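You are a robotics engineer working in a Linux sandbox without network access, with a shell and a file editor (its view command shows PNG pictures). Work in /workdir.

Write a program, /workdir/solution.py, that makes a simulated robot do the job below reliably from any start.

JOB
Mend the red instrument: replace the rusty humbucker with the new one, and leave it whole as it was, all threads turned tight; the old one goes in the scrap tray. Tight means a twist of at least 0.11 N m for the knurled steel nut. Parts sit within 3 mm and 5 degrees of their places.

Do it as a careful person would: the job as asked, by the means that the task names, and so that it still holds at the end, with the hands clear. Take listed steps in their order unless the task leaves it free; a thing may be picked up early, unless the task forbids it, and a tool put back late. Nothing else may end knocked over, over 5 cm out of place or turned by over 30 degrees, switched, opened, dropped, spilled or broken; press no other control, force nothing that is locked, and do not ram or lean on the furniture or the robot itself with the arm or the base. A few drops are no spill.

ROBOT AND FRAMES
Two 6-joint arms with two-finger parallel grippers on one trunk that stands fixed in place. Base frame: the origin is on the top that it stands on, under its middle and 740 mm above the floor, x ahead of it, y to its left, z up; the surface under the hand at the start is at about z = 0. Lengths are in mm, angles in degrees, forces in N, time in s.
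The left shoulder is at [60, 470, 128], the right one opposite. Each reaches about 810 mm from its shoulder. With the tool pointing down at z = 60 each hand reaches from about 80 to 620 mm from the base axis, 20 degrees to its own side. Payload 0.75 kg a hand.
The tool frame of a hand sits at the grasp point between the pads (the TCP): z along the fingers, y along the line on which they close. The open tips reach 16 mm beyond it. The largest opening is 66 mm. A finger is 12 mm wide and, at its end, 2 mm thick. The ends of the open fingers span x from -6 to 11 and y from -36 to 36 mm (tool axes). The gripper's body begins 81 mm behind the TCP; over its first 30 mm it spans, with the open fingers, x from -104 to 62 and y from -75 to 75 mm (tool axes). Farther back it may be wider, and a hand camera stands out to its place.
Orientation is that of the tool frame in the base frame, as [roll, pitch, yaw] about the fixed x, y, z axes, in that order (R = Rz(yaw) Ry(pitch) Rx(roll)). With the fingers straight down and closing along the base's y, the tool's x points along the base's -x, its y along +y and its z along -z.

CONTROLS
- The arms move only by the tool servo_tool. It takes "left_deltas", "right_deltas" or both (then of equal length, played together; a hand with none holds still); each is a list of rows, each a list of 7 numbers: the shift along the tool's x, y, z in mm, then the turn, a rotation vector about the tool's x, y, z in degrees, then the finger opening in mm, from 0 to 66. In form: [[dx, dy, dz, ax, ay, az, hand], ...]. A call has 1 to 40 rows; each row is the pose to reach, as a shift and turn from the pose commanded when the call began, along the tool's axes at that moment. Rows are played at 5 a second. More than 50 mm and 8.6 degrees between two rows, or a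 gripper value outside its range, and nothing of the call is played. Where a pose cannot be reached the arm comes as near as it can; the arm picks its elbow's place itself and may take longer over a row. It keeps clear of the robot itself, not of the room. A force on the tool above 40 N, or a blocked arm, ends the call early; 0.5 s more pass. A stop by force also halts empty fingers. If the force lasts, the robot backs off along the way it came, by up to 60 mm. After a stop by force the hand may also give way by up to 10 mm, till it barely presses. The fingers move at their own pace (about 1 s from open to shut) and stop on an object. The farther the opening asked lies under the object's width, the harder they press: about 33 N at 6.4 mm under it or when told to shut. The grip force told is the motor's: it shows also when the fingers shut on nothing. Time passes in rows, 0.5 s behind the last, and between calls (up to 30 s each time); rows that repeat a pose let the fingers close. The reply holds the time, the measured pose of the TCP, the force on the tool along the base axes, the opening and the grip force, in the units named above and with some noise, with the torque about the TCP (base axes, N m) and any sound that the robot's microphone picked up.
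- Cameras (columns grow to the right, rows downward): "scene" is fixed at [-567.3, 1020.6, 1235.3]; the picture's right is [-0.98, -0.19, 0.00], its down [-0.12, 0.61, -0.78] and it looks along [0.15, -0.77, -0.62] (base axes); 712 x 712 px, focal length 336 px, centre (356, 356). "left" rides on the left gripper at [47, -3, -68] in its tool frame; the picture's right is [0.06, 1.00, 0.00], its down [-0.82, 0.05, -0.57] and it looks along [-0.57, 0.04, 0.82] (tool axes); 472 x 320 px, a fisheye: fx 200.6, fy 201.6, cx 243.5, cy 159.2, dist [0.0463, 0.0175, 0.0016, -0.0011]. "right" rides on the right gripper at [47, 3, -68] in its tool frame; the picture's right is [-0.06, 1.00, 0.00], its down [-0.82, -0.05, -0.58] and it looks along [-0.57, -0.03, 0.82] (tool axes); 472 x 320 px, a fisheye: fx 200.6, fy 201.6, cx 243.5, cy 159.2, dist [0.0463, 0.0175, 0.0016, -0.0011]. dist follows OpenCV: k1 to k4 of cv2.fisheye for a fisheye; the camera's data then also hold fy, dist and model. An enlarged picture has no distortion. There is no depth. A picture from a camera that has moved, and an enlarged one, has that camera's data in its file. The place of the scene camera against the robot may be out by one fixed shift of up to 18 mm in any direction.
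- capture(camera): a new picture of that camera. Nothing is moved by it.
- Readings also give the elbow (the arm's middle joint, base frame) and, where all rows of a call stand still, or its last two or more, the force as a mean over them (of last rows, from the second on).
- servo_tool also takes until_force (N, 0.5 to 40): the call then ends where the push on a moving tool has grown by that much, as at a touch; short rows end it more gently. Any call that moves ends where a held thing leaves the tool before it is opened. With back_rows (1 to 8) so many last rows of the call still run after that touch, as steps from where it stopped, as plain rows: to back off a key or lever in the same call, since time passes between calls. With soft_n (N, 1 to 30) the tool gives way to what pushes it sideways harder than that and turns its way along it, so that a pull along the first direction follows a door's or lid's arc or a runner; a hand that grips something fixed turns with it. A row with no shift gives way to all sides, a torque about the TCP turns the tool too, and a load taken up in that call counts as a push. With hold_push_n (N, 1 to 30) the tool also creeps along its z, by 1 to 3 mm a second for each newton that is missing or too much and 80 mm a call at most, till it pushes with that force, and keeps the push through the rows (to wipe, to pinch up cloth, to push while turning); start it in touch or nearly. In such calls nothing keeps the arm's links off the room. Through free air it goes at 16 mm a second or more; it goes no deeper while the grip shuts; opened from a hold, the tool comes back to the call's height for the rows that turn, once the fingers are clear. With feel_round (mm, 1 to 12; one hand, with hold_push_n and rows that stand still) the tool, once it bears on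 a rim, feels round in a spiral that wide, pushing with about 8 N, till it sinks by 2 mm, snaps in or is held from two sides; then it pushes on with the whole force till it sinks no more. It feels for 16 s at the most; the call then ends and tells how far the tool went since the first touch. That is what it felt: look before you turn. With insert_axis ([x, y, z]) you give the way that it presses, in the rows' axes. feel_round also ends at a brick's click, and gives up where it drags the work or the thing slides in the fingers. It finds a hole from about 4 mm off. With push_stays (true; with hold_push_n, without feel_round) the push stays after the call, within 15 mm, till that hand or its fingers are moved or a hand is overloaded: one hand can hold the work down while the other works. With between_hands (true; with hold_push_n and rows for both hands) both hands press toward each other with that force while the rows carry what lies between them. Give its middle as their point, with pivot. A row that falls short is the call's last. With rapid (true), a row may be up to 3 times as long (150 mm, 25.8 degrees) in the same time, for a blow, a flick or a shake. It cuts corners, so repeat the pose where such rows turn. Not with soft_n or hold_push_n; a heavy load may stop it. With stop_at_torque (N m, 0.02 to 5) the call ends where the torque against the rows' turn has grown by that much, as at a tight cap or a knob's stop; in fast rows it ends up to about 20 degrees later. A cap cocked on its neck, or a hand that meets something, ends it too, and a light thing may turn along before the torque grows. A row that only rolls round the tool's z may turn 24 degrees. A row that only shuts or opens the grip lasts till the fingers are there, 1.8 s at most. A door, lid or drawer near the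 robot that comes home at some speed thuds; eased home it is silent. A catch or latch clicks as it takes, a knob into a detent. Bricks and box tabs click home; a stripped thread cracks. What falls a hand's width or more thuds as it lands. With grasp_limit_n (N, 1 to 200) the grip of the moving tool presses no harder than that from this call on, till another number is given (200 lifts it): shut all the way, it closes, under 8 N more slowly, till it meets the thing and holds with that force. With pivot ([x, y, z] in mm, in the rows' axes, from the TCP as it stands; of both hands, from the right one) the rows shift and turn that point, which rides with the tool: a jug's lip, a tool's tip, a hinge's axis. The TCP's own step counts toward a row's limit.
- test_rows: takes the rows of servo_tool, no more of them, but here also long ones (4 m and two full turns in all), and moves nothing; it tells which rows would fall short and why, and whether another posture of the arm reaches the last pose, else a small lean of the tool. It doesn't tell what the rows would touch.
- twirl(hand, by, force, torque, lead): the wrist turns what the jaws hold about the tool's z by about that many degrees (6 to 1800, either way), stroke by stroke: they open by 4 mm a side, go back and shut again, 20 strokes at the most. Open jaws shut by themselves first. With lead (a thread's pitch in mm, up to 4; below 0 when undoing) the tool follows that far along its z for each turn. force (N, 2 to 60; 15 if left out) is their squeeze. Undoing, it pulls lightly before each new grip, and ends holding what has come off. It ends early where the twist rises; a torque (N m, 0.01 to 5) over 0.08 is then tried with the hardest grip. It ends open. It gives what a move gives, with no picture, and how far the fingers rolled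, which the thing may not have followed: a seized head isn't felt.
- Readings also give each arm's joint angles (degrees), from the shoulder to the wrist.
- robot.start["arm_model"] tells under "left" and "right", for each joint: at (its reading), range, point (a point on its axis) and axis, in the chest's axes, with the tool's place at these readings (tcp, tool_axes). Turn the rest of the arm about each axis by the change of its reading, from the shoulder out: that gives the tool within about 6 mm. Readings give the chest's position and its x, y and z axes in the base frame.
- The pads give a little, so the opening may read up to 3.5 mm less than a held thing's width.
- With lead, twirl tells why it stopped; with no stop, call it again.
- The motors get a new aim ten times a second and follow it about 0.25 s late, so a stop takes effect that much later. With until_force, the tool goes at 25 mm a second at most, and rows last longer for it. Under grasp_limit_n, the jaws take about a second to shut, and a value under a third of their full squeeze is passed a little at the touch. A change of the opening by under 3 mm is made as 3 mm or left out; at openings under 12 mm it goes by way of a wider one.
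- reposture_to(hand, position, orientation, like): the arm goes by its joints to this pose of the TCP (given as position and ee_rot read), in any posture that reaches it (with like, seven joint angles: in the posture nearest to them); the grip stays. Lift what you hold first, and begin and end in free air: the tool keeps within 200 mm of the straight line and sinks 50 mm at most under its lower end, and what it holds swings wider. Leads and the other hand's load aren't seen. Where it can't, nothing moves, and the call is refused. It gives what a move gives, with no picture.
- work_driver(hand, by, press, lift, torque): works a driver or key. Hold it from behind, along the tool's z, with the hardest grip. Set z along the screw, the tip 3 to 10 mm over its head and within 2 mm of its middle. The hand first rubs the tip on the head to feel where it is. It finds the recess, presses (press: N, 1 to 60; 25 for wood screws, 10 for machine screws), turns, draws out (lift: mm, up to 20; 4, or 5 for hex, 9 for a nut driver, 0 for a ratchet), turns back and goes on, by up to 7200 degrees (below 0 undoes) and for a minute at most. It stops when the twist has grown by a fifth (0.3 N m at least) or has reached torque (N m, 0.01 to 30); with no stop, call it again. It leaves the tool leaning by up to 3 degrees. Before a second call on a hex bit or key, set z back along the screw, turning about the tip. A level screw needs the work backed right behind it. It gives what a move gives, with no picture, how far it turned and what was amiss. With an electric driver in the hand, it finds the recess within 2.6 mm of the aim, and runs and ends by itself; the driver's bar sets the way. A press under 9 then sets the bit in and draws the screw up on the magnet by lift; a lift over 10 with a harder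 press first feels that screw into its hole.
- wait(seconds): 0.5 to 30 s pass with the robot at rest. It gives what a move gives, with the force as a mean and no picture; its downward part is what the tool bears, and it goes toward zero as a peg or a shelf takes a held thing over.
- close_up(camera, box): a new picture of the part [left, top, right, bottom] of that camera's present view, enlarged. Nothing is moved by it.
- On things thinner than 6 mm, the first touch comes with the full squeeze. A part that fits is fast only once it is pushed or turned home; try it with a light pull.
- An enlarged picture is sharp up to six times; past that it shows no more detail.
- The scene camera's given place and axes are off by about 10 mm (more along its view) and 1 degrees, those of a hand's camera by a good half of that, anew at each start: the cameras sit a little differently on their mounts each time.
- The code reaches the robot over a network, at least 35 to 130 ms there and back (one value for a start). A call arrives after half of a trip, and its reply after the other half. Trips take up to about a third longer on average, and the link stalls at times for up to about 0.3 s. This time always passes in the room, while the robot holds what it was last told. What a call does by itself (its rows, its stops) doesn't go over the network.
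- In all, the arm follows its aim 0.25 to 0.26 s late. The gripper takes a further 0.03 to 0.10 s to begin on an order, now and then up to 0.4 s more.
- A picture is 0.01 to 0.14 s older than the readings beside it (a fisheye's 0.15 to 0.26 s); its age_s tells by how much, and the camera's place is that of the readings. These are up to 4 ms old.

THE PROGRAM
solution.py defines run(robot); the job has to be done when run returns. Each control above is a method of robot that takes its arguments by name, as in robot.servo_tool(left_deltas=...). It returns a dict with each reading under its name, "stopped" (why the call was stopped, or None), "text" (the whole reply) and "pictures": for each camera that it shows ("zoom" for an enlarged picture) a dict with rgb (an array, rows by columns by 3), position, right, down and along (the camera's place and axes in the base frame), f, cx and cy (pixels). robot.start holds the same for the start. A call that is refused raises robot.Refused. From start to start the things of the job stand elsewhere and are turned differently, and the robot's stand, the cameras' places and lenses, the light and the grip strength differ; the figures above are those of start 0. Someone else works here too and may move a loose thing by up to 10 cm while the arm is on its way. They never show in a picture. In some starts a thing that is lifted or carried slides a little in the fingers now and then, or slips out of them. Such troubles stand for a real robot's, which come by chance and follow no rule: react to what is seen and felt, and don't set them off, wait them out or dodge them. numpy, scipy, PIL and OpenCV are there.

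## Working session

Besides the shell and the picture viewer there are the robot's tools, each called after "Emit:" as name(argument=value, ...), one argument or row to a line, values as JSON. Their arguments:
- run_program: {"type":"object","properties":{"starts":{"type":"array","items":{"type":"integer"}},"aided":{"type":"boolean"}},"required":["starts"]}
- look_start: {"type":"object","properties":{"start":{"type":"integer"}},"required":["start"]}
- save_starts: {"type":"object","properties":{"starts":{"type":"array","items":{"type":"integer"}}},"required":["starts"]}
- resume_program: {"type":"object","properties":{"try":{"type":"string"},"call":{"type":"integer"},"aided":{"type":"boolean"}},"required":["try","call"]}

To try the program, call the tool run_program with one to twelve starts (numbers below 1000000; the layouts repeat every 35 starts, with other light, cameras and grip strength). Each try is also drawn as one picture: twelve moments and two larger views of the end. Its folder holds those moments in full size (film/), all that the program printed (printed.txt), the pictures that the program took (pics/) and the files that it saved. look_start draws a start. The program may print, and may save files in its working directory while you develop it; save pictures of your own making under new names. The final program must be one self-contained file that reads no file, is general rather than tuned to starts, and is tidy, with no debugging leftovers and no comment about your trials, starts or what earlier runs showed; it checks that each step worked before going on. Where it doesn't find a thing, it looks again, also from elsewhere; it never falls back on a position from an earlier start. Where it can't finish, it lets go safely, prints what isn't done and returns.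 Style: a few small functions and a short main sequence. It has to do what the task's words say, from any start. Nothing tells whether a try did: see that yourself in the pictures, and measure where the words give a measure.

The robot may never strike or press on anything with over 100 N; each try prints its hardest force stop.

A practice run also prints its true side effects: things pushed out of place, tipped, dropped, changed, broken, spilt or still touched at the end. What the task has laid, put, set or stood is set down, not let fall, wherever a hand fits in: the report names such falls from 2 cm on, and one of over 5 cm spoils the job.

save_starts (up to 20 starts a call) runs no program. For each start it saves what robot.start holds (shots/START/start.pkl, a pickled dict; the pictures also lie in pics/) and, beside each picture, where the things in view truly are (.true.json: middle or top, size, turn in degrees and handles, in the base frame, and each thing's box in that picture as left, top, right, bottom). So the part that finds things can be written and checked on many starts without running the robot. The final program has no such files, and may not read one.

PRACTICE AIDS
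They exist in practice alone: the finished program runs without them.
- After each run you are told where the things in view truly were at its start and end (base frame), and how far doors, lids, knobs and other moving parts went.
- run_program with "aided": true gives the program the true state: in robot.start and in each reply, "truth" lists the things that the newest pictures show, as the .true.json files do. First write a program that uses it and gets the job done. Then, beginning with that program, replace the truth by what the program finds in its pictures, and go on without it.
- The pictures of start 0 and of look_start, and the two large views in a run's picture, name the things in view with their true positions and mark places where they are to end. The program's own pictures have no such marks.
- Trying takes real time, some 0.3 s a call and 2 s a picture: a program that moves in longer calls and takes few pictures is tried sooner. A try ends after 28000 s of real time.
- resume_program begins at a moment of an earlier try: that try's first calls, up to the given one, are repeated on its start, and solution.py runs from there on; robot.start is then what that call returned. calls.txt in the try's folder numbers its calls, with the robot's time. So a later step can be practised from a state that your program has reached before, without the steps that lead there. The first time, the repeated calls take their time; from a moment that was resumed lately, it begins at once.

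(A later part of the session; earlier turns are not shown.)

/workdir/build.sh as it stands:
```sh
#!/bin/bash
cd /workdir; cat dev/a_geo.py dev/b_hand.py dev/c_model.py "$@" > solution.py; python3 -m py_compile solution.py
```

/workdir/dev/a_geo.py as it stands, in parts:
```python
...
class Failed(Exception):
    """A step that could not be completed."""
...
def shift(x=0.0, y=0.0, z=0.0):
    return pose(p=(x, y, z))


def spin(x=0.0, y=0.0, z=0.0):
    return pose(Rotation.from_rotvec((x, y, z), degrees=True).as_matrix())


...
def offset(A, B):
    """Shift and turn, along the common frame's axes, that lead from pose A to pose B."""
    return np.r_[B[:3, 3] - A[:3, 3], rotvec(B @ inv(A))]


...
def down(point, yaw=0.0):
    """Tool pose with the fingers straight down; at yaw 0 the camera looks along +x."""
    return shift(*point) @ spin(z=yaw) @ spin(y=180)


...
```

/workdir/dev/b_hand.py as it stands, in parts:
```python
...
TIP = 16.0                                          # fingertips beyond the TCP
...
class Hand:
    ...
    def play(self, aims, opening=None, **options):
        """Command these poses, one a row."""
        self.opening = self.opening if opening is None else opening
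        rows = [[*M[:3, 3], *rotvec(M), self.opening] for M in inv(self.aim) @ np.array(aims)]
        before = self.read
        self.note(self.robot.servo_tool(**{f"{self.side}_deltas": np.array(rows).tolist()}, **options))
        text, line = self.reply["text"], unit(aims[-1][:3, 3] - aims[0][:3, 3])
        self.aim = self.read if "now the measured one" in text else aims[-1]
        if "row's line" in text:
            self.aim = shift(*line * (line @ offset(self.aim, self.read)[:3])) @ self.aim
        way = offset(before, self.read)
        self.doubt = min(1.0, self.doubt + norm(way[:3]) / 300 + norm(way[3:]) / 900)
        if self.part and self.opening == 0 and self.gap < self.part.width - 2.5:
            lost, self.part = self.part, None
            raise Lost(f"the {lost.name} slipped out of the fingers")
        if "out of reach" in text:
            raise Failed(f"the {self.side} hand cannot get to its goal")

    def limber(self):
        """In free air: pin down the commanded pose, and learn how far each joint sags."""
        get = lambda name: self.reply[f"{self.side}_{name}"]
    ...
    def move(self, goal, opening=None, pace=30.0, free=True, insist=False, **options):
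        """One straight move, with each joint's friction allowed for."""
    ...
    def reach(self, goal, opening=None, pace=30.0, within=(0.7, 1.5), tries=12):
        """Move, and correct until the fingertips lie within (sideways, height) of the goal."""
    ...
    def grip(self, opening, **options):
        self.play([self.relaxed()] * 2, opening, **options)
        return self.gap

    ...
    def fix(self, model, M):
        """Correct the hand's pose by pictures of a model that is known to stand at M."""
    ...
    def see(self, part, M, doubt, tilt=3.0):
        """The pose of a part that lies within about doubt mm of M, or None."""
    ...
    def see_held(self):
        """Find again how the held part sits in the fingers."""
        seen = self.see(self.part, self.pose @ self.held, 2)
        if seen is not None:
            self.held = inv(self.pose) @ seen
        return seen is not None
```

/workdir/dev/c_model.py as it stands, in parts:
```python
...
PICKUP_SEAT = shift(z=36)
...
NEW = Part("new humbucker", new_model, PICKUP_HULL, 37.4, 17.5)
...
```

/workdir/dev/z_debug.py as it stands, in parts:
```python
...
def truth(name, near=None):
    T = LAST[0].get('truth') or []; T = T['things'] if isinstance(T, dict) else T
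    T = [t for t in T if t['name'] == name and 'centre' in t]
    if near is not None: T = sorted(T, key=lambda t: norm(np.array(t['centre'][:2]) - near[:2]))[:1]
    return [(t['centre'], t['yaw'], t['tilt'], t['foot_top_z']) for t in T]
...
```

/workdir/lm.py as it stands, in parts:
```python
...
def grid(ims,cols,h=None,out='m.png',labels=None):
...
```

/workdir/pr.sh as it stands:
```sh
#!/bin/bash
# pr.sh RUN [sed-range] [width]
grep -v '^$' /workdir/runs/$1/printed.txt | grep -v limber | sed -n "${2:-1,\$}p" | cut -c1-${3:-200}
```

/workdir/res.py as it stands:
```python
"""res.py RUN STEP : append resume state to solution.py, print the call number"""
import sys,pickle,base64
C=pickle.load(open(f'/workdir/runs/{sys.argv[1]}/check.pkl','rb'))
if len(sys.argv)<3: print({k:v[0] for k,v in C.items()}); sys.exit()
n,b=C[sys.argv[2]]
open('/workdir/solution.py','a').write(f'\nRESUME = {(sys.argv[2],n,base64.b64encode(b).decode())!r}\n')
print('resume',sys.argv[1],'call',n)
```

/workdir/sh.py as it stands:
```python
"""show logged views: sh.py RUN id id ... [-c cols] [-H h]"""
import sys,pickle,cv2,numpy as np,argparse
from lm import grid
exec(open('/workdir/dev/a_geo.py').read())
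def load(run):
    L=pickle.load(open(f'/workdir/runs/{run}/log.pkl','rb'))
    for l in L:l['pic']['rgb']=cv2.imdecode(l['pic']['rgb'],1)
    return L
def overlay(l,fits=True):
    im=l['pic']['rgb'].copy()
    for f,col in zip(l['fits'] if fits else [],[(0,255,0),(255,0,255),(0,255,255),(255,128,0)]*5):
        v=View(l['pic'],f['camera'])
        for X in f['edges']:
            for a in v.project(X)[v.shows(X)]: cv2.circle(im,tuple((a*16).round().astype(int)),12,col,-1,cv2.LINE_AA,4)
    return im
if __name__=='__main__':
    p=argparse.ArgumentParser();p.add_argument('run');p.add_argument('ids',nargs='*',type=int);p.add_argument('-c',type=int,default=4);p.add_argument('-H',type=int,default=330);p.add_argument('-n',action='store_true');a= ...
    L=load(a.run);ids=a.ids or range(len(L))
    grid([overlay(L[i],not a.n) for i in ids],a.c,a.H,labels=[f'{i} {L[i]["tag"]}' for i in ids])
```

```bash
cd /workdir && for f in t3 t4 t5 t7; do echo "#### $f"; cat dev/$f.py; done; cat l2.py | head -40; python3 l2.py; cat lm.py o.py
```

```text
#### t3
class Job:
    def __init__(s, robot):
        s.L, s.R = Hand(robot, 'left'), Hand(robot, 'right')
        s.G = shift(366, -13, 0)

SPOTS = [(190, 130), (225, 165), (260, 185), (190, 200), (300, 185)]
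def setup(j):
    L, R, G = j.L, j.R, j.G
    R.move(down((330, -200, 200))); R.limber()
    R.move(down((300, -300, 250)))
    L.move(down((230, 150, 200)))
    print(L.calibrate(), offset(L.mount, L.eye))
    print(R.calibrate(), offset(R.mount, R.eye))
    L.move(down((290, 20, 150))); L.limber()
    L.move(down((335, 10, 165)))
    L.fix(plate_model, G, PLATE)

def park(j, k, h):
    L = j.L
    spot = lambda z: down((*SPOTS[k], z + TIP))
    L.move(spot(100)); L.reach(spot(20), within=(2, 3))
    for z in range(12, -12, -2):
        miss = L.move(spot(z), pace=4, free=False)
        if miss[2] < -3 and L.reply['left_ft_force'][2] > 7: break
    L.look(apply(L.pose, [(0, 0, 10)]), 45)
    j.__dict__.setdefault('parked', {})[k] = (L.pose, L.error)
    L.grip(32); L.move(spot(30)); L.look(apply(spot(0), [(0, 0, 10)]), 45); L.move(spot(100))

def knob(j, k):
    L, G, post = j.L, j.G, POSTS[k]
    at = lambda z: G @ down((*post, z + TIP))
    L.move(at(100), 36); L.fix(plate_model, G, PLATE)
    L.reach(at(86), within=(1, 3)); L.fix(plate_model, G, PLATE)
    L.look(apply(G, [(*post, 70)]), 45)
    L.reach(at(66), pace=6, within=(0.8, 2)); L.grip(0)
    L.move(at(100), pace=4, free=False)
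    L.look(apply(L.pose, [(0, 0, 10)]), 45)
    park(j, k + 3, 4)

def nut(j, k):
    L, G, post = j.L, j.G, POSTS[k]
    at = lambda z, yaw=0: G @ down((*post, z + TIP), yaw)
    L.move(at(100), 28); L.fix(plate_model, G, PLATE)
    L.reach(at(70), within=(1, 3)); L.fix(plate_model, G, PLATE)
    L.look(apply(G, [(*post, 62)]), 40)
    L.reach(at(56), pace=4, within=(1, 2))
    L.look(apply(G, [(*post, 62)]), 40)
    home = L.joints[5]
    for i in range(7):
        L.roll(-165)
        goal = at(54 + min(0.9 * i, 4.6), heading(L.pose))
        miss = offset(L.pose, goal)
        if norm(miss[:2]) > 1.3 or abs(miss[2]) > 1.5: L.reach(goal, pace=4, within=(1, 1.3))
        if not 14 < L.grip(0) < 19: raise Failed('no nut')
        L.roll(165, rise=0.9)
        if i < 6: L.grip(28)
    L.move(shift(z=9) @ L.pose, pace=3, free=False, until_force=12)
    L.move(shift(z=20) @ L.pose, pace=5, free=False, until_force=12)
    L.roll(home)
    L.look(apply(L.pose, [(0, 0, 14)]), 40); print(truth('knurled steel nut', apply(G, (*post, 0))))
    L.fix(plate_model, G, PLATE)
    L.look(apply(G, [(*post, 62)]), 30)
    if not 14 < L.gap < 19: raise Failed('no nut')
    park(j, k, 2)

def survey(j):
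    L, G = j.L, j.G
    for p, yaw, tilt in [((300, 30, 150), 0, 0), ((370, 30, 140), 0, 10), ((330, 60, 130), -60, 0), ((380, 40, 120), -90, 15)]:
        L.move(down(p, yaw) @ spin(y=-tilt))
        L.fix(plate_model, G, PLATE)
        L.look(apply(G, [(59, 0, 60)]), 55)
        L.look(apply(G, [(0, 0, 60)]), 55)
        L.look(apply(G, [(-96, 28, 60)]), 30)
        L.look(apply(G, [(-100, -20, 60)]), 30)

def steps():
    return [('setup', setup), ('knob0', knob, 0), ('knob1', knob, 1), ('nut0', nut, 0), ('nut1', nut, 1), ('nut2', nut, 2), ('survey', survey), ('plate', lambda j: 0)]
#### t4
class Job:
    def __init__(s, robot):
        s.L, s.R = Hand(robot, 'left'), Hand(robot, 'right')
        s.G = shift(366, -13, 0)

SPOTS = [(190, 130), (225, 165), (260, 185), (190, 200), (300, 185)]
def setup(j):
    L, R, G = j.L, j.R, j.G
    R.move(down((330, -200, 200))); R.limber()
    R.move(down((300, -300, 250)))
    L.move(down((230, 150, 200)))
    print(L.calibrate(), offset(L.mount, L.eye))
    print(R.calibrate(), offset(R.mount, R.eye))
    L.move(down((290, 20, 150))); L.limber()
    L.move(down((335, 10, 165)))
    L.fix(plate_model, G, PLATE)

def park(j, k, h):
    L = j.L
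    spot = lambda z: down((*SPOTS[k], z + TIP))
    L.move(spot(100)); L.reach(spot(20), within=(2, 3))
    for z in range(12, -12, -2):
        miss = L.move(spot(z), pace=4, free=False)
        if miss[2] < -3 and L.reply['left_ft_force'][2] > 7: break
    L.look(apply(L.pose, [(0, 0, 10)]), 45)
    j.__dict__.setdefault('parked', {})[k] = (L.pose, L.error)
    L.grip(32); L.move(spot(30)); L.look(apply(spot(0), [(0, 0, 10)]), 45); L.move(spot(100))

def knob(j, k):
    L, G, post = j.L, j.G, POSTS[k]
    at = lambda z: G @ down((*post, z + TIP))
    L.move(at(100), 36); L.fix(plate_model, G, PLATE)
    L.reach(at(86), within=(1, 3)); L.fix(plate_model, G, PLATE)
    L.look(apply(G, [(*post, 70)]), 45)
    L.reach(at(66), pace=6, within=(0.8, 2)); L.grip(0)
    L.move(at(100), pace=4, free=False)
    L.look(apply(L.pose, [(0, 0, 10)]), 45)
    park(j, k + 3, 4)

def nut(j, k):
    L, G, post = j.L, j.G, POSTS[k]
    at = lambda z, yaw=0: G @ down((*post, z + TIP), yaw)
    L.move(at(100), 28); L.fix(plate_model, G, PLATE)
    L.reach(at(70), within=(1, 3)); L.fix(plate_model, G, PLATE)
    L.look(apply(G, [(*post, 62)]), 40)
    L.reach(at(56), pace=4, within=(1, 2))
    L.look(apply(G, [(*post, 62)]), 40)
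    home = L.joints[5]
    for i in range(7):
        L.roll(-165)
        goal = at(54 + min(0.9 * i, 4.6), heading(L.pose))
        miss = offset(L.pose, goal)
        if norm(miss[:2]) > 1.3 or abs(miss[2]) > 1.5: L.reach(goal, pace=4, within=(1, 1.3))
        if not 14 < L.grip(0) < 19: raise Failed('no nut')
        L.roll(165, rise=0.9)
        if i < 6: L.grip(28)
    L.move(shift(z=9) @ L.pose, pace=3, free=False, until_force=12)
    L.move(shift(z=20) @ L.pose, pace=5, free=False, until_force=12)
    L.roll(home)
    L.look(apply(L.pose, [(0, 0, 14)]), 40); print(truth('knurled steel nut', apply(G, (*post, 0))))
    L.fix(plate_model, G, PLATE)
    L.look(apply(G, [(*post, 62)]), 30)
    if not 14 < L.gap < 19: raise Failed('no nut')
    park(j, k, 2)

def survey(j):
    L, G = j.L, j.G
    for p, yaw, tilt in [((300, 30, 150), 0, 0), ((370, 30, 140), 0, 10), ((330, 60, 130), -60, 0), ((380, 40, 120), -90, 15)]:
        L.move(down(p, yaw) @ spin(y=-tilt))
        L.fix(plate_model, G, PLATE)
        L.look(apply(G, [(59, 0, 60)]), 55)
        L.look(apply(G, [(0, 0, 60)]), 55)
        L.look(apply(G, [(-96, 28, 60)]), 30)
        L.look(apply(G, [(-100, -20, 60)]), 30)


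def rsurvey(j):
    L, R, G = j.L, j.R, j.G
    L.move(down((300, 200, 200)), 30)
    R.move(down((330, -150, 200)), 66)
    R.move(down((330, -60, 170))); R.limber()
    for p, yaw, tilt in [((340, -50, 190), 0, 0), ((370, -40, 150), 0, 10), ((340, -110, 170), 45, 0), ((366, -120, 160), 90, 0), ((300, -90, 180), 90, 0)]:
        R.move(down(p, yaw) @ spin(y=-tilt))
        R.fix(plate_model, G, PLATE)
        R.look(apply(G, [(-100, -150, 50), (100, -150, 50), (100, 100, 50), (-100, 100, 50)]))
    R.move(down((300, -250, 200)))

def plate(j):
    L, R, G = j.L, j.R, j.G
    at = lambda z: G @ shift(65.5, 4, z) @ spin(x=-25) @ down((0, 0, TIP), -90)
    L.move(at(130), 30); L.limber(); L.move(at(120)); L.fix(plate_model, G, PLATE)
    L.reach(at(80), within=(1, 3)); L.fix(plate_model, G, PLATE)
    L.look(apply(G, [(65, 0, 60)]), 45)
    L.reach(at(56.5), pace=5, within=(0.8, 1.2)); L.fix(plate_model, G, PLATE)
    L.look()
    L.grip(0); L.fix(plate_model, G, PLATE)
    R.move(down((240, -130, 170), 60)); R.fix(plate_model, G, PLATE)
    for z in (62, 68, 76, 86, 100):
        L.move(at(z), pace=2, free=False)
        R.look(apply(G, PLATE)); L.look(); print(truth('scratch plate'))
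    L.move(shift(z=20) @ at(100), pace=5)
    R.look(apply(G, PLATE))
    L.move(shift(-40, 210, 20) @ at(100), pace=15)
    R.look(apply(G, PLATE)); L.look()

def bare(j):
    L, R, G = j.L, j.R, j.G
    for p, yaw, tilt in [((340, -50, 190), 0, 0), ((370, -40, 150), 0, 10), ((340, -110, 170), 45, 0), ((366, -120, 160), 90, 0), ((300, -90, 180), 90, 0), ((366, -13, 120), 0, 0)]:
        R.move(down(p, yaw) @ spin(y=-tilt))
        R.look(apply(G, PLATE))
        R.look(apply(G, [(-100, -150, 50), (100, -150, 50), (100, 100, 50), (-100, 100, 50)]))
        R.look(apply(G, [(0, 0, 55)]), 60)

def steps():
    return [('plate', lambda j: 0), ('rsurvey', rsurvey), ('lift', plate), ('bare', bare), ('pull', lambda j: 0)]
#### t5
class Job:
    def __init__(s, robot):
        s.L, s.R = Hand(robot, 'left'), Hand(robot, 'right')
        s.G = shift(366, -13, 0)

SPOTS = [(190, 130), (225, 165), (260, 185), (190, 200), (300, 185)]
def setup(j):
    L, R, G = j.L, j.R, j.G
    R.move(down((330, -200, 200))); R.limber()
    R.move(down((300, -300, 250)))
    L.move(down((230, 150, 200)))
    print(L.calibrate(), offset(L.mount, L.eye))
    print(R.calibrate(), offset(R.mount, R.eye))
    L.move(down((290, 20, 150))); L.limber()
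    L.move(down((335, 10, 165)))
    L.fix(plate_model, G, PLATE)

def park(j, k, h):
    L = j.L
    spot = lambda z: down((*SPOTS[k], z + TIP))
    L.move(spot(100)); L.reach(spot(20), within=(2, 3))
    for z in range(12, -12, -2):
        miss = L.move(spot(z), pace=4, free=False)
        if miss[2] < -3 and L.reply['left_ft_force'][2] > 7: break
    L.look(apply(L.pose, [(0, 0, 10)]), 45)
    j.__dict__.setdefault('parked', {})[k] = (L.pose, L.error)
    L.grip(32); L.move(spot(30)); L.look(apply(spot(0), [(0, 0, 10)]), 45); L.move(spot(100))

def knob(j, k):
    L, G, post = j.L, j.G, POSTS[k]
    at = lambda z: G @ down((*post, z + TIP))
    L.move(at(100), 36); L.fix(plate_model, G, PLATE)
    L.reach(at(86), within=(1, 3)); L.fix(plate_model, G, PLATE)
    L.look(apply(G, [(*post, 70)]), 45)
    L.reach(at(66), pace=6, within=(0.8, 2)); L.grip(0)
    L.move(at(100), pace=4, free=False)
    L.look(apply(L.pose, [(0, 0, 10)]), 45)
    park(j, k + 3, 4)

def nut(j, k):
    L, G, post = j.L, j.G, POSTS[k]
    at = lambda z, yaw=0: G @ down((*post, z + TIP), yaw)
    L.move(at(100), 28); L.fix(plate_model, G, PLATE)
    L.reach(at(70), within=(1, 3)); L.fix(plate_model, G, PLATE)
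    L.look(apply(G, [(*post, 62)]), 40)
    L.reach(at(56), pace=4, within=(1, 2))
    L.look(apply(G, [(*post, 62)]), 40)
    home = L.joints[5]
    for i in range(7):
        L.roll(-165)
        goal = at(54 + min(0.9 * i, 4.6), heading(L.pose))
        miss = offset(L.pose, goal)
        if norm(miss[:2]) > 1.3 or abs(miss[2]) > 1.5: L.reach(goal, pace=4, within=(1, 1.3))
        if not 14 < L.grip(0) < 19: raise Failed('no nut')
        L.roll(165, rise=0.9)
        if i < 6: L.grip(28)
    L.move(shift(z=9) @ L.pose, pace=3, free=False, until_force=12)
    L.move(shift(z=20) @ L.pose, pace=5, free=False, until_force=12)
    L.roll(home)
    L.look(apply(L.pose, [(0, 0, 14)]), 40); print(truth('knurled steel nut', apply(G, (*post, 0))))
    L.fix(plate_model, G, PLATE)
    L.look(apply(G, [(*post, 62)]), 30)
    if not 14 < L.gap < 19: raise Failed('no nut')
    park(j, k, 2)

def survey(j):
    L, G = j.L, j.G
    for p, yaw, tilt in [((300, 30, 150), 0, 0), ((370, 30, 140), 0, 10), ((330, 60, 130), -60, 0), ((380, 40, 120), -90, 15)]:
        L.move(down(p, yaw) @ spin(y=-tilt))
        L.fix(plate_model, G, PLATE)
        L.look(apply(G, [(59, 0, 60)]), 55)
        L.look(apply(G, [(0, 0, 60)]), 55)
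        L.look(apply(G, [(-96, 28, 60)]), 30)
        L.look(apply(G, [(-100, -20, 60)]), 30)


def rsurvey(j):
    L, R, G = j.L, j.R, j.G
    L.move(down((300, 200, 200)), 30)
    R.move(down((330, -150, 200)), 66)
    R.move(down((330, -60, 170))); R.limber()
    for p, yaw, tilt in [((340, -50, 190), 0, 0), ((370, -40, 150), 0, 10), ((340, -110, 170), 45, 0), ((366, -120, 160), 90, 0), ((300, -90, 180), 90, 0)]:
        R.move(down(p, yaw) @ spin(y=-tilt))
        R.fix(plate_model, G, PLATE)
        R.look(apply(G, [(-100, -150, 50), (100, -150, 50), (100, 100, 50), (-100, 100, 50)]))
    R.move(down((300, -250, 200)))

def plate(j):
    L, R, G = j.L, j.R, j.G
    at = lambda z: G @ shift(65.5, 4, z) @ spin(x=-25) @ down((0, 0, TIP), -90)
    L.move(at(130), 30); L.limber(); L.move(at(120)); L.fix(plate_model, G, PLATE)
    L.reach(at(80), within=(1, 3)); L.fix(plate_model, G, PLATE)
    L.look(apply(G, [(65, 0, 60)]), 45)
    L.reach(at(56.5), pace=5, within=(0.8, 1.2)); L.fix(plate_model, G, PLATE)
    L.look()
    L.grip(0); L.fix(plate_model, G, PLATE)
    R.move(down((240, -130, 170), 60)); R.fix(plate_model, G, PLATE)
    for z in (62, 68, 76, 86, 100):
        L.move(at(z), pace=2, free=False)
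        R.look(apply(G, PLATE)); L.look(); print(truth('scratch plate'))
    L.move(shift(z=20) @ at(100), pace=5)
    R.look(apply(G, PLATE))
    L.move(shift(-40, 210, 20) @ at(100), pace=15)
    R.look(apply(G, PLATE)); L.look()

def bare(j):
    L, R, G = j.L, j.R, j.G
    for p, yaw, tilt in [((340, -50, 190), 0, 0), ((370, -40, 150), 0, 10), ((340, -110, 170), 45, 0), ((366, -120, 160), 90, 0), ((300, -90, 180), 90, 0), ((366, -13, 120), 0, 0)]:
        R.move(down(p, yaw) @ spin(y=-tilt))
        R.look(apply(G, PLATE))
        R.look(apply(G, [(-100, -150, 50), (100, -150, 50), (100, 100, 50), (-100, 100, 50)]))
        R.look(apply(G, [(0, 0, 55)]), 60)


def pull(j):
    L, R, G = j.L, j.R, j.G
    at = lambda z, x=0: G @ down((x, 0.4, z + TIP))
    R.doubt = 0.5
    R.move(at(140, -20), 56); R.fix(body_model, G, BODY)
    R.reach(at(80), within=(1, 3)); R.fix(body_model, G, BODY)
    R.reach(at(53.5), pace=5, within=(1, 1.5)); R.fix(body_model, G, BODY)
    R.grip(0); R.look(apply(G, [(0, 0, 60)]), 70)
    for z in (58, 64, 72, 80, 100):
        R.move(at(z), pace=2, free=False); print(truth('rusty humbucker'))
        R.look(apply(G, [(0, 0, 60)]), 70)
    R.look()

def scrap(j):
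    L, R, G = j.L, j.R, j.G
    at = lambda z: down((375, -360, z + TIP))
    R.move(at(110)); R.look(); R.look(apply(at(0), [(0, 0, 0)]), 90)
    R.move(at(40))
    R.move(at(15), pace=3, until_force=6, free=False); R.look()
    R.grip(56); R.move(at(110)); R.look(apply(at(0), [(0, 0, 0)]), 90); print(truth('rusty humbucker'))

def empty(j):
    L, R, G = j.L, j.R, j.G
    R.grip(66)
    for p, yaw, tilt in [((340, -50, 190), 0, 0), ((370, -20, 130), 0, 10), ((340, -90, 150), 45, 0), ((366, -60, 150), 90, 0), ((366, -13, 100), 0, 0), ((390, -13, 140), 0, 25)]:
        R.move(down(p, yaw) @ spin(y=-tilt))
        R.fix(body_model, G, BODY)
        R.look(apply(G, [(-45, -22, 50), (45, 22, 50), (45, -22, 50), (-45, 22, 50)]))

def new(j):
    L, R, G = j.L, j.R, j.G
    P = shift(237, -276, 0) @ spin(z=84 + 90)
    box = [(x, y, z) for x in (-45, 45) for y in (-20, 20) for z in (0, 27)]
    for p, yaw in [((237, -276, 200), 0), ((237, -276, 130), -6), ((237, -276, 130), -96), ((237, -300, 130), 45), ((237, -276, 130), 174), ((237, -276, 80), -6)]:
        R.move(down(p, yaw))
        R.look(); R.look(apply(P, box))

def steps():
    return [('pull', pull), ('scrap', scrap), ('empty', empty), ('new', new), ('take', lambda j: 0)]
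#### t7

class Job: pass
def take_new(j):
    R, G = j.R, j.G
    R.move(down((300, -250, 200))); R.limber()
    M = shift(237, -276, 0) @ spin(z=84 + 90 - 180)
    at = lambda z: M @ down((0, 0, NEW.grip + TIP + z))
    R.move(at(70), 54); M = R.see(NEW, M, 8)
    R.move(at(20)); M = R.see(NEW, M, 3)
    R.reach(at(0), pace=5, within=(1.5, 1.5)); M = R.see(NEW, M, 2)
    R.grip(0); R.part, R.held = NEW, inv(R.pose) @ M
    R.move(at(20), pace=5); R.see_held(); print(R.held)
    R.move(shift(z=80) @ R.pose)

def put_new(j):
    R, G = j.R, j.G
    at = lambda z, x=0: G @ shift(x, 0, z) @ PICKUP_SEAT @ inv(R.held)
    R.move(at(70, 20)); R.limber(); R.move(at(70, 30)); R.fix(open_model, G); R.see_held(); print(R.held)
    R.move(at(35, 10)); R.fix(open_model, G)
    R.reach(at(18), pace=8); R.fix(open_model, G); R.see_held(); print(R.held)
    R.reach(at(17), within=(0.4, 1.2)); print(truth('new humbucker')); R.fix(open_model, G)

def push_new(j):
    R, G = j.R, j.G
    at = lambda z, x=0: G @ shift(x, 0, z) @ PICKUP_SEAT @ inv(R.held)
    R.move(at(-3), pace=3, free=False, until_force=8); print(truth('new humbucker'))
    R.fix(open_model, G); print(truth('new humbucker'), offset(G @ PICKUP_SEAT, R.pose @ R.held))
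    R.play([R.aim] * 5, hold_push_n=8, feel_round=3); print(R.reply['text'])
    R.fix(open_model, G); print(truth('new humbucker'), offset(G @ PICKUP_SEAT, R.pose @ R.held))
    R.part = None
    R.grip(54); R.move(shift(z=60) @ R.pose); R.fix(open_model, G); print(truth('new humbucker'))

def steps():
    return [('empty', take_new), ('put_new', put_new), ('push_new', push_new), ('plate_back', lambda j: 0)]
import json,glob,numpy as np,cv2
B=np.array([(-75,139),(-104,122),(-122,94),(-131,38),(-130,-44),(-145,-94),(-150,-150),(-144,-186),(-122,-230),(-102,-244),(-42,-244),(-42,-273),(-24,-273),(-24,-244),(54,-244),(100,-220),(131,-190),(138,-130),(130,-14),(120,14),(96,34),(14,50),(9,99),(-31,108)],np.float32)
def R(a):a=np.radians(a);return np.array([[np.cos(a),np.sin(a)],[-np.sin(a),np.cos(a)]])
for n in range(35):
    T={}
    for f in glob.glob(f'shots/{n}/pics/*.true.json'):
        t=json.load(open(f))
        for k in (t['things'] if isinstance(t,dict) else t):
            if 'centre' in k and (k['name']!='leaflet' or k['centre'][1]<400): T[k['name']]=k
    g=np.array([366,-13-50*(n==31)]);h=T.get('new humbucker');tr=T.get('scrap tray');lf=T.get('leaflet')
    s=f'{n:2d}'
    if h:
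        c=np.array(h['centre'][:2]);side=[np.array([(x,y) for x in (-8,0,8)])@R(h['yaw']+90)+c for y in (19,-19)]
        d=min(-cv2.pointPolygonTest(B,tuple(map(float,p-g)),True) for q in side for p in q)
        s+=f" new {c} {h['yaw']+90:5.0f} body {d:4.0f}"
        if tr:
            Q=(np.array([(-65,-65),(65,-65),(65,65),(-65,65)])@R(tr['yaw'])+tr['centre'][:2]).astype(np.float32)
            s+=f" tray {min(-cv2.pointPolygonTest(Q,tuple(map(float,p)),True) for q in side for p in q):4.0f}"
    if tr: s+=f" | tray {tr['centre'][:2]} {tr['yaw']+90:.0f}"
    if lf: s+=f" leaflet {lf['centre'][:2]} {lf['yaw']+90:.0f} end y {lf['centre'][1]-210}"
    print(s)
 0 new [ 169. -265.]   235 body   61 tray   61 | tray [319.0, -349.0] 9 leaflet [616.0, -102.0] -3 end y -312.0
 1 new [ 253. -275.]   177 body    1 tray  201 | tray [519.0, -424.0] 5 leaflet [623.0, -112.0] -2 end y -322.0
 2 new [ 267. -391.]    14 body  100 tray   77 | tray [433.0, -359.0] -11 leaflet [630.0, -209.0] 0 end y -419.0
 3 new [ 237. -276.]   174 body   11 tray   66 | tray [375.0, -360.0] 1 leaflet [620.0, -174.0] 3 end y -384.0
 4 new [ 174. -270.]   -64 body   56 tray   89 | tray [332.0, -386.0] -82
 5 new [ 272. -349.]   -34 body   62 tray   61 | tray [410.0, -416.0] -4 leaflet [610.0, -142.0] -3 end y -352.0
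 6 new [ 273. -289.]   188 body   12 tray   58 | tray [364.0, -426.0] 2 leaflet [617.0, -191.0] -3 end y -401.0
 7 new [ 124. -293.]   195 body  118 tray  329 | tray [527.0, -414.0] -1 leaflet [610.0, -68.0] 0 end y -278.0
 8 new [  78. -312.]    39 body  167 tray  204 | tray [362.0, -381.0] -21 leaflet [622.0, -113.0] 1 end y -323.0
 9 new [ 193. -332.]    88 body   85 tray   73 | tray [357.0, -387.0] 7
10 new [ 190. -351.]    20 body  102 tray  104 | tray [377.0, -356.0] -10 leaflet [608.0, -133.0] 1 end y -343.0
11 new [ 215. -429.]   119 body  159 tray  198 | tray [500.0, -393.0] -2
12 new [ 214. -368.]    13 body  102 tray   80 | tray [377.0, -353.0] 23 leaflet [618.0, -163.0] 4 end y -373.0
13 new [ 294. -349.]   105 body   52 tray   49 | tray [431.0, -416.0] 2 leaflet [597.0, -64.0] 3 end y -274.0
14 new [ 197. -245.]     2 body   28 tray   89 | tray [368.0, -344.0] 22 leaflet [628.0, -214.0] -2 end y -424.0
15 new [  86. -244.]     6 body  132 tray  211 | tray [361.0, -364.0] -7 leaflet [629.0, -167.0] 0 end y -377.0
16 new [ 286. -292.]    36 body   15 tray   45 | tray [374.0, -421.0] -6 leaflet [598.0, -184.0] 1 end y -394.0
17 new [ 150. -329.]   -18 body  107 tray   97 | tray [343.0, -373.0] 25 leaflet [602.0, -61.0] 8 end y -271.0
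18 new [  61. -158.]   244 body  134 tray  236 | tray [320.0, -390.0] 100 leaflet [600.0, -168.0] -1 end y -378.0
19 new [ 193. -292.]   -47 body   52 tray  144 | tray [410.0, -386.0] -7 leaflet [617.0, -127.0] 5 end y -337.0
20 new [ 122. -244.]   103 body   90 tray  165 | tray [355.0, -352.0] 258 leaflet [610.0, -57.0] -3 end y -267.0
21 new [ 256. -347.]   -45 body   71 tray  171 | tray [518.0, -422.0] 9 leaflet [609.0, -71.0] -1 end y -281.0
22 new [ 160. -305.]   -83 body   84 tray  119 | tray [382.0, -352.0] 20 leaflet [609.0, -187.0] 4 end y -397.0
23 new [ 178. -193.]    75 body   22 tray  182 | tray [377.0, -407.0] -12 leaflet [612.0, -87.0] -3 end y -297.0
24 new [ 165. -306.]    68 body   86 tray   54 | tray [310.0, -365.0] 5 leaflet [615.0, -94.0] 3 end y -304.0
25 new [ 277. -338.]   -59 body   50 tray   39 | tray [400.0, -414.0] 1 leaflet [600.0, -157.0] 0 end y -367.0
26 new [ 131. -137.]   -78 body   66 tray  250 | tray [399.0, -354.0] 33 leaflet [619.0, -129.0] -3 end y -339.0
27 new [191.  10.]    86 body   25 tray  219 | tray [204.0, -309.0] 215 leaflet [605.0, -102.0] 3 end y -312.0
28 new [  94. -134.]    93 body  104 tray  247 | tray [297.0, -423.0] 0 leaflet [627.0, -79.0] -1 end y -289.0
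29 new [ 157. -212.]   -12 body   52 tray  152 | tray [371.0, -356.0] 15 leaflet [611.0, -205.0] 4 end y -415.0
30 new [ 202. -308.]   102 body   58 tray  124 | tray [408.0, -399.0] -1 leaflet [601.0, -167.0] 2 end y -377.0
31 new [ 137. -188.]   116 body   61 tray  198 | tray [287.0, -438.0] 143 leaflet [608.0, -117.0] 5 end y -327.0
32 new [ 168. -298.]   -15 body   74 tray  168 | tray [412.0, -388.0] 4 leaflet [597.0, -81.0] 1 end y -291.0
33 new [181. -46.]    52 body   35 tray  198 | tray [275.0, -337.0] -13 leaflet [603.0, -131.0] 1 end y -341.0
34 new [ 227. -301.]   224 body   46 tray  100 | tray [410.0, -328.0] -7 leaflet [616.0, -139.0] 3 end y -349.0
import pickle,sys,numpy as np,cv2
def grid(ims,cols,h=None,out='m.png',labels=None):
    if h: ims=[cv2.resize(i,(int(i.shape[1]*h/i.shape[0]),h),interpolation=cv2.INTER_AREA if h<i.shape[0] else cv2.INTER_CUBIC) for i in ims]
    W=max(i.shape[1] for i in ims);H=max(i.shape[0] for i in ims);rows=-(-len(ims)//cols)
    m=np.zeros((H*rows,W*cols,3),np.uint8)
    for k,i in enumerate(ims):
        i=np.ascontiguousarray(i).copy()
        cv2.putText(i,str(labels[k] if labels is not None else k),(3,14),0,.45,(255,255,0),1)
        m[k//cols*H:k//cols*H+i.shape[0],k%cols*W:k%cols*W+i.shape[1]]=i
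    cv2.imwrite(out,m[...,::-1])
"""ortho views in the guitar frame from logged pictures"""
from sh import *
def ortho(l,z,c,r,s=0.2,G=shift(366,-13,0),cam=None,step=10):
    v=View(l['pic'],l['camera'] if cam is None else cam)
    X,Y=np.meshgrid(np.arange(c[0]+r,c[0]-r,-s),np.arange(c[1]+r,c[1]-r,-s),indexing='ij')
    im=v.colours(apply(G,np.dstack([X,Y,0*X+z]))).astype(np.uint8).copy()
    for x in range(int((c[0]-r)//step*step),int(c[0]+r)+1,step):
        for y in range(int((c[1]-r)//step*step),int(c[1]+r)+1,step):
            p=(int(round((c[1]+r-y)/s)),int(round((c[0]+r-x)/s))); cv2.drawMarker(im,p,(0,255,0),0,5)
        cv2.putText(im,f'{x}',(2,int((c[0]+r-x)/s)+4),0,.35,(255,255,0))
    for y in range(int((c[1]-r)//step*step),int(c[1]+r)+1,step):
        cv2.putText(im,f'{y}',(int((c[1]+r-y)/s)-8,im.shape[0]-4),0,.35,(255,255,0))
    return im
def fixed(l):
    f=l['fits'][-1]
    return f['M0']@inv(f['M'])@f['camera']
```

View /workdir/start0/pics/000_scene.png

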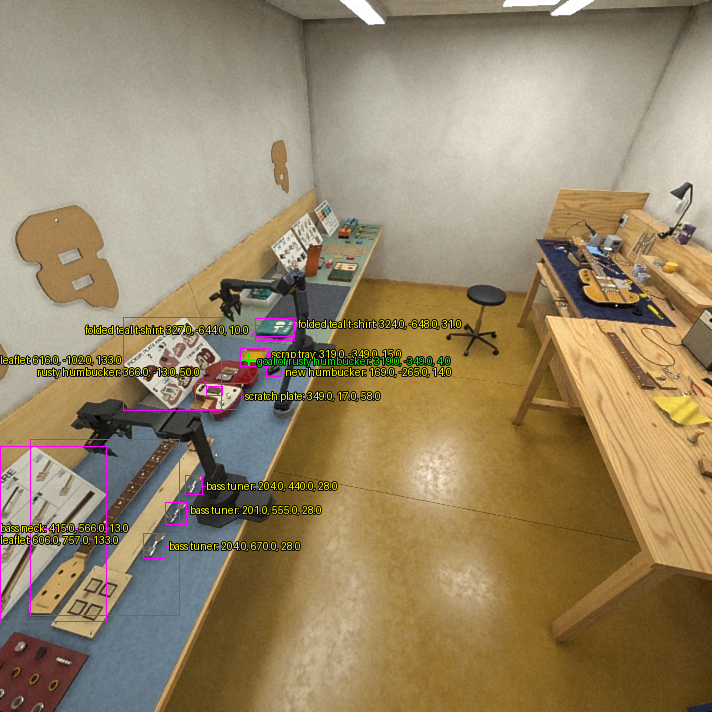

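```bash
cd /workdir && rm -f m.png && python3 -c "
import cv2,glob
from lm import grid
ims=[];lab=[]
for n in (1,8,27,33):
    for c in ('left','right'):
        f=glob.glob(f'shots/{n}/pics/*_{c}.png')[0]
        ims.append(cv2.imread(f)[...,::-1]);lab.append(f'{n} {c}')
grid(ims,4,300,labels=lab)
"; ls runs | tail -20; cat top.py | head -30
```

```text
016_start18
016_start28
017_start3
018_start3
019_start3
019_start8
020_start3
021_start3
021_start9
022_start9
023_start9
024_start9
025_start3
026_start3
027_start3
028_start3
029_start3
030_start0
030_start2
031_start3
import pickle,sys,cv2,numpy as np
exec(open('/workdir/dev/a_geo.py').read())
from lm import grid
def ortho(v,z,x0=0,x1=560,y0=-520,y1=380,s=1):
    X,Y=np.meshgrid(np.arange(x1,x0,-s),np.arange(y1,y0,-s),indexing='ij')
    im=v.colours(np.dstack([X,Y,0*X+z])).astype(np.uint8).copy()
    for x in range(0,600,100):
        for y in range(-500,400,100):
            p=(int((y1-y)/s),int((x1-x)/s)); cv2.drawMarker(im,p,(0,255,0),0,6); 
            if x==100 or y==0: cv2.putText(im,f'{x},{y}',p,0,.3,(0,255,0))
    return im
if __name__=='__main__':
    ims=[]
    for n in sys.argv[1:]:
        s=pickle.load(open(f'shots/{n}/start.pkl','rb'))
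        for c in ('left','right'):
            p=s['pictures'][c]; ims.append(ortho(View(p,camera_pose(p)),0,s=1.2))
    grid(ims,2)
```

View /workdir/m.png

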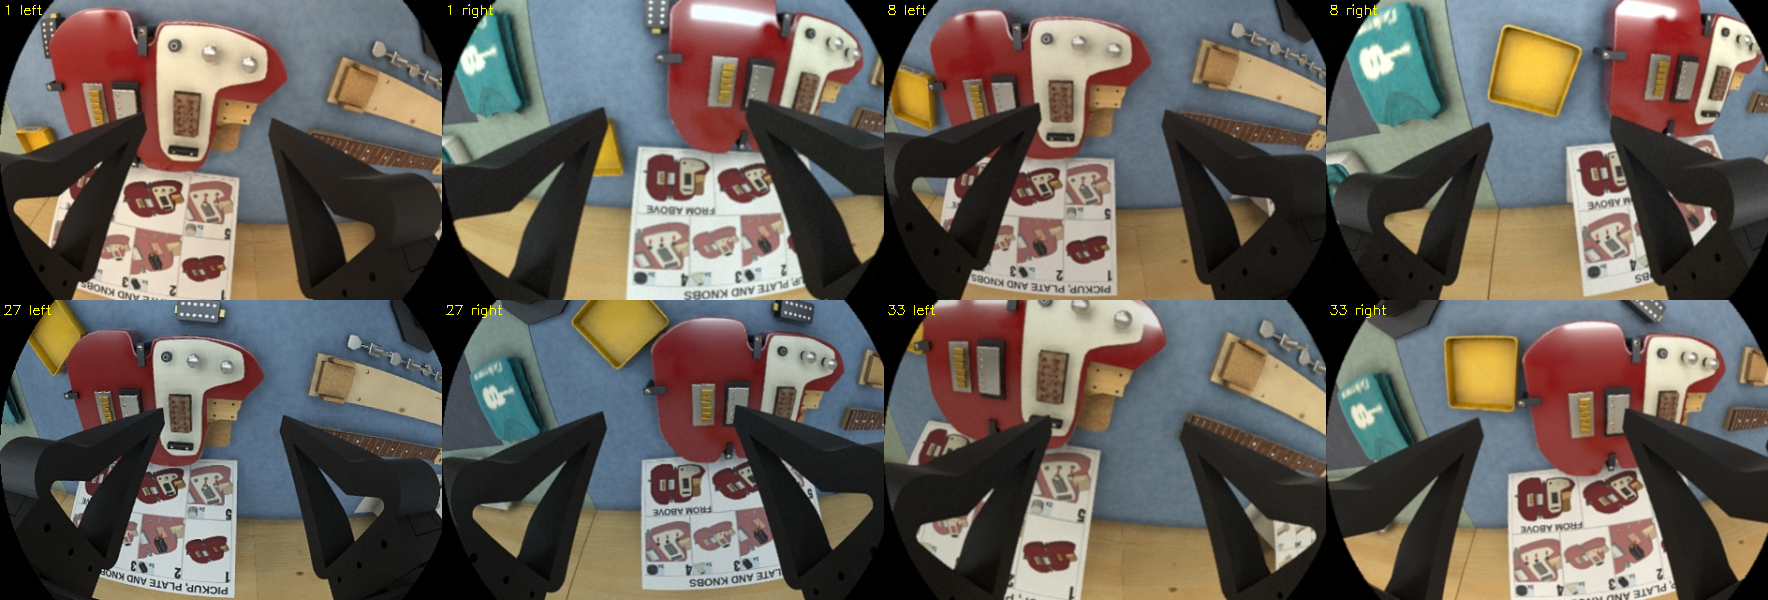

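```bash
cd /workdir && python3 - <<'E'
s=open('dev/b_hand.py').read()
s=s.replace('''        if "out of reach" in text:
            raise Failed(f"the {self.side} hand cannot get to its goal")
''','''        if "out of reach" in text:
            raise Failed(f"the {self.side} hand cannot get to its goal")
        if self.reply["stopped"] and not options:
            raise Failed(f"the {self.side} hand met something on its way")
''')
open('dev/b_hand.py','w').write(s)
E
cat > dev/t8.py <<'E'

class Job: pass
def take_new(j):
    R, G = j.R, j.G
    R.move(down((300, -250, 200))); R.limber()
    M = shift(237, -276, 0) @ spin(z=84 + 90 - 180)
    at = lambda z: M @ down((-22, 0, NEW.grip + TIP + z))
    R.move(at(70), 48); M = R.see(NEW, M, 8)
    R.move(at(40)); M = R.see(NEW, M, 3)
    R.reach(at(0), pace=5, within=(1.5, 1.5)); M = R.see(NEW, M, 2)
    R.grip(0); R.part, R.held = NEW, inv(R.pose) @ M
    R.move(at(20), pace=5); R.see_held(); print(R.held)
    M = shift(200, -330, 0)
    R.move(shift(z=20) @ M @ inv(R.held), pace=10)
    R.move(shift(z=-10) @ M @ inv(R.held), pace=3, until_force=6, free=False)
    M = R.pose @ R.held; R.part = None; R.grip(54)
    R.move(shift(z=30) @ R.pose); M = R.see(NEW, M, 3)
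    at = lambda z: M @ down((0, 0, NEW.grip + TIP + z))
    R.move(at(20)); M = R.see(NEW, M, 3)
    R.reach(at(0), pace=5, within=(1.5, 1.5)); M = R.see(NEW, M, 2)
    R.grip(0); R.part, R.held = NEW, inv(R.pose) @ M
    R.move(at(20), pace=5); R.see_held(); print(R.held)
    R.move(shift(z=80) @ R.pose)

def put_new(j):
    R, G = j.R, j.G
    at = lambda z, x=0: G @ shift(x, 0, z) @ PICKUP_SEAT @ inv(R.held)
    R.move(at(70, 20)); R.limber(); R.move(at(70, 30)); R.fix(open_model, G); R.see_held(); print(R.held)
    R.move(at(35, 10)); R.fix(open_model, G)
    R.reach(at(18), pace=8); R.fix(open_model, G); R.see_held(); print(R.held)
    R.reach(at(17), within=(0.4, 1.2)); print(truth('new humbucker')); R.fix(open_model, G)

def push_new(j):
    R, G = j.R, j.G
    at = lambda z, x=0: G @ shift(x, 0, z) @ PICKUP_SEAT @ inv(R.held)
    R.move(at(-3), pace=3, free=False, until_force=8); print(truth('new humbucker'))
    R.fix(open_model, G); print(truth('new humbucker'), offset(G @ PICKUP_SEAT, R.pose @ R.held))
    R.play([R.aim] * 5, hold_push_n=8, feel_round=3); print(R.reply['text'])
    R.fix(open_model, G); print(truth('new humbucker'), offset(G @ PICKUP_SEAT, R.pose @ R.held))
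    R.part = None
    R.grip(54); R.move(shift(z=60) @ R.pose); R.fix(open_model, G); print(truth('new humbucker'))

def steps():
    return [('empty', take_new), ('put_new', put_new), ('push_new', push_new), ('plate_back', lambda j: 0)]
E
./build.sh dev/t8.py dev/z_debug.py && python3 res.py 029_start3 empty; head -3 runs/029_start3/calls.txt; ls runs/029_start3
```

```text
resume 029_start3 call 414
1 1.4 s servo_tool
2 2.2 s reposture_to
3 3.6 s servo_tool
calls.txt
check.pkl
film
film.png
log.pkl
pics
printed.txt
solution.py
```

Emit:
resume_program(
  try="029_start3",
  call=414,
  aided=true,
)

```text
start 3: the program ran to its end; ended at 599 s after 68 calls; force stops 0; side effects: scratch plate is still touched; picture: runs/032_start3/film.png
truly, at the start (base frame, mm): new humbucker middle [237.0, -276.0, 14.0], turned 84.0 degrees; scratch plate middle [349.0, 17.0, 58.0], turned -90.0 degrees; knurled steel nut middle [277.0, 65.0, 56.0], turned -90.0 degrees; knurled steel nut middle [270.0, 15.0, 56.0], turned -90.0 degrees; knurled steel nut middle [266.0, -33.0, 56.0], turned -90.0 degrees; dome knob middle [277.0, 65.0, 71.0], turned -90.0 degrees; dome knob middle [270.0, 15.0, 71.0], turned -90.0 degrees; rusty humbucker middle [366.0, -13.0, 50.0], turned -90.0 degrees; scrap tray top [375.0, -360.0, 4.0], turned -89.0 degrees; scrap tray middle [375.0, -360.0, 15.0], turned -89.0 degrees; leaflet middle [620.0, -174.0, 133.0], turned -87.0 degrees; bass tuner middle [202.0, 325.0, 28.0], turned -92.0 degrees
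truly, at the end (base frame, mm): new humbucker middle [367.0, -12.0, 50.0], turned 90.0 degrees; scratch plate middle [308.0, 225.0, 126.0], turned -89.0 degrees; knurled steel nut middle [225.0, 164.0, 4.0], turned -67.0 degrees; knurled steel nut middle [260.0, 183.0, 4.0], turned -68.0 degrees; dome knob middle [190.0, 199.0, 9.0], turned -88.0 degrees; dome knob middle [301.0, 182.0, 9.0], turned -88.0 degrees; rusty humbucker middle [378.0, -361.0, 18.0], turned -91.0 degrees; bass tuner middle [202.0, 325.0, 28.0], turned -92.0 degrees; leaflet middle [620.0, -174.0, 133.0], turned -87.0 degrees; bass neck middle [415.0, 566.0, 13.0], turned -90.0 degrees; scrap tray middle [375.0, -360.0, 15.0], turned -89.0 degrees; bass tuner middle [201.0, 555.0, 28.0], turned -94.0 degrees
```

```bash
cd /workdir && ./pr.sh 032_start3 '30,$' 330
```

```text
[[-1.   -0.    0.01 -0.76]
 [-0.    1.    0.   -0.07]
 [-0.01  0.   -1.   33.94]
 [ 0.    0.    0.    1.  ]]
  r move [ 198.6 -330.7  136.2] miss [ 0.7  1.5 -3. ] [ 0.1  0.2 -0.2] F [0.0, -0.1, -4.6] gap 37.4 c444 
== put_new call 444
  r move [385.6 -13.  139.9] miss [-0.8  0.4 13. ] [ 1.3 -0.8 -0.2] F [-7.9, -11.5, -4.9] gap 37.4 c445 
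  r move [395.6 -13.  139.9] miss [ 0.4 -1.   7.9] [ 0.5 -0.6  0. ] F [5.4, 6.3, -0.2] gap 37.4 c451 
   fit open_model #[8, 9] share 0.73 d [-0.04  2.99 -1.77] [-1.48 -0.19 -0.43]
   fit new_model #[10] share 0.95 d [ 0.08  0.   -0.07] [ 0.   -0.14 -0.03]
[[-1.   -0.    0.01 -0.86]
 [-0.    1.    0.   -0.07]
 [-0.01  0.   -1.   34.  ]
 [ 0.    0.    0.    1.  ]]
  r move [375.6 -13.  105. ] miss [1.6 1.8 5.8] [ 0.6 -0.7  0. ] F [3.5, 5.6, -3.1] gap 37.4 c455 
   fit open_model #[11, 12] share 0.71 d [ 0.38 -2.1   2.84] [ 0.25 -0.14  0.45]
  r move [365.6 -13.   88. ] miss [-0.6 -0.8  0.7] [ 0.1  0.1 -0.1] F [7.4, 13.1, 0.4] gap 37.4 c458 
  r move [365.6 -12.9  88. ] miss [ 0.2  0.1 -0.7] [-0.  -0.1 -0. ] F [-2.0, -3.4, -4.1] gap 37.4 c459 
   fit open_model #[13, 14] share 0.72 d [-0.23 -0.34  0.01] [0.21 0.05 0.35]
   fit new_model #[15] share 0.88 d [-0.25 -0.23  0.31] [-0.58  0.43 -0.02]
[[-1.   -0.    0.   -0.55]
 [-0.    1.    0.01 -0.38]
 [-0.    0.01 -1.   33.7 ]
 [ 0.    0.    0.    1.  ]]
  r move [365.6 -13.   86.7] miss [ 0.3 -1.3  0.6] [ 0.  -0.1 -0.1] F [8.4, 13.0, -0.3] gap 37.4 c463 
  r move [365.7 -12.9  86.7] miss [-0.7 -0.5  0.4] [-0.1  0.4  0.1] F [2.2, 2.4, -2.7] gap 37.4 c464 
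  r move [365.6 -12.9  86.7] miss [-0.6 -0.6  0.1] [-0.2  0.2  0.1] F [3.1, 5.8, -2.1] gap 37.4 c465 
  r move [365.8 -13.   86.7] miss [-0.3 -0.2 -0.3] [-0.1  0.1 -0. ] F [5.2, 8.7, -0.6] gap 37.4 c466 
  r move [365.6 -12.9  86.7] miss [-0.2  0.4  1.7] [0.1 0.  0.1] F [4.3, 6.2, -2.4] gap 37.4 c467 
  r move [365.6 -12.9  86.7] miss [-0.5 -0.4 -2.8] [-0.1  0.1  0.1] F [-2.7, -4.9, -4.1] gap 37.4 c468 
  r move [365.6 -13.   86.7] miss [-0.1  0.   2.4] [-0.1  0.1  0.1] F [5.7, 8.2, 0.0] gap 37.4 c469 
  r move [365.7 -13.   86.7] miss [-0.   0.1 -0.3] [ 0.  -0.1 -0. ] F [-3.3, -4.4, -4.6] gap 37.4 c470 
[([366.0, -15.0, 70.0], 90.0, 1, [56.0, 84.0])]
   fit open_model #[16, 17] share 0.74 d [ 0.05 -0.09 -0.47] [-0.03  0.07 -0.02]
== push_new call 472
  r move [365.6 -13.   66.7] miss [  0.4  -0.6 -11.1] [0.  0.1 0.1] F [-4.5, -7.2, -3.9] gap 37.4 c473 stopped in row 7 (right hand): the force on the tool changed by as much as was asked; the commanded pose now lies on the row's line, as far along as the tool got
[([365.0, -14.0, 60.0], 90.0, 1, [46.0, 74.0])]
   fit open_model #[18, 19] share 0.56 d [-0.06 -0.04  0.13] [-0.22  0.1   0.07]
[([365.0, -14.0, 61.0], 90.0, 1, [47.0, 75.0])] [-0.35  0.58  8.13 -0.01 -0.11 -0.07]
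  r push_new at [366.5 -11.2  66.7] j6 53.8 F [-9.6, -13.8, 10.5] T [-0.18, -0.02, -0.12] gap 37.4 c476 the right tool went since the first touch: [0.1, 0.5, -1.1]
time_s: 596.2
left_position: [389.0, 206.0, 137.6]
left_ee_rot: [174.5, 22.5, 83.9]
left_ft_force: [0.7, -0.1, -0.2]
left_mean force: [0.25, -0.2, -0.48]
left_wrist_torque: [0.05, 0.0, -0.02]
left_finger_gap: 11.2
left_finger_force: 33.0
left_joint angles: [30.4, 5.0, 0.0, 104.5, 21.3, 57.5, -74.1]
left_elbow: [134.0, 427.0, 422.1]
right_position: [369.0, -13.6, 67.0]
right_ee_rot: [-179.6, 2.0, -177.0]
right_ft_force: [-9.6, -13.8, 10.5]
right_mean force: [-1.84, -2.12, 8.24]
right_wrist_torque: [-0.18, -0.02, -0.12]
right_finger_gap: 37.4
right_finger_force: 32.5
right_joint angles: [56.5, 43.7, 0.0, 53.3, -1.8, 82.1, 53.8]
right_elbow: [198.0, -260.9, 303.9]
right joints allow a turn about the tool's z of: [120.0, -220.0]
the right tool went since the first touch: [0.1, 0.5, -1.1]
chest position: [-0.1, 0.1, 128.1]
chest axes: [[1.0, 0.0, 0.0001], [0.0, 1.0, 0.0], [-0.0001, 0.0, 1.0]]
   fit open_model #[20, 21] share 0.59 d [ 0.2   1.29 -2.53] [-0.5  -0.03  0.14]
[([367.0, -12.0, 50.0], 90.0, 0, [36.0, 63.0])] [ 1.13  2.15 -2.96  0.6  -0.41  0.22]
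  r grip at [366.   -6.3  64.1] j6 53.5 F [-5.6, -7.2, 3.0] T [-0.19, 0.06, -0.03] gap 54.7 c479 
  r move [366.   -6.3 124.1] miss [-5.  -1.8  8.1] [-0.3  0.2 -0.1] F [-1.4, -1.5, -1.4] gap 54.4 c480 
   fit open_model #[22, 23] share 0.71 d [ 0.14  2.11 -2.69] [-0.59 -0.19 -0.36]
[([367.0, -12.0, 50.0], 90.0, 0, [36.0, 63.0])]
== plate_back call 482
. . . . . 
```

```bash
cd /workdir && rm -f m.png && python3 sh.py 032_start3 8 9 11 12 16 17 15 20 -c 4 -H 440
```

```text
(no output)
```

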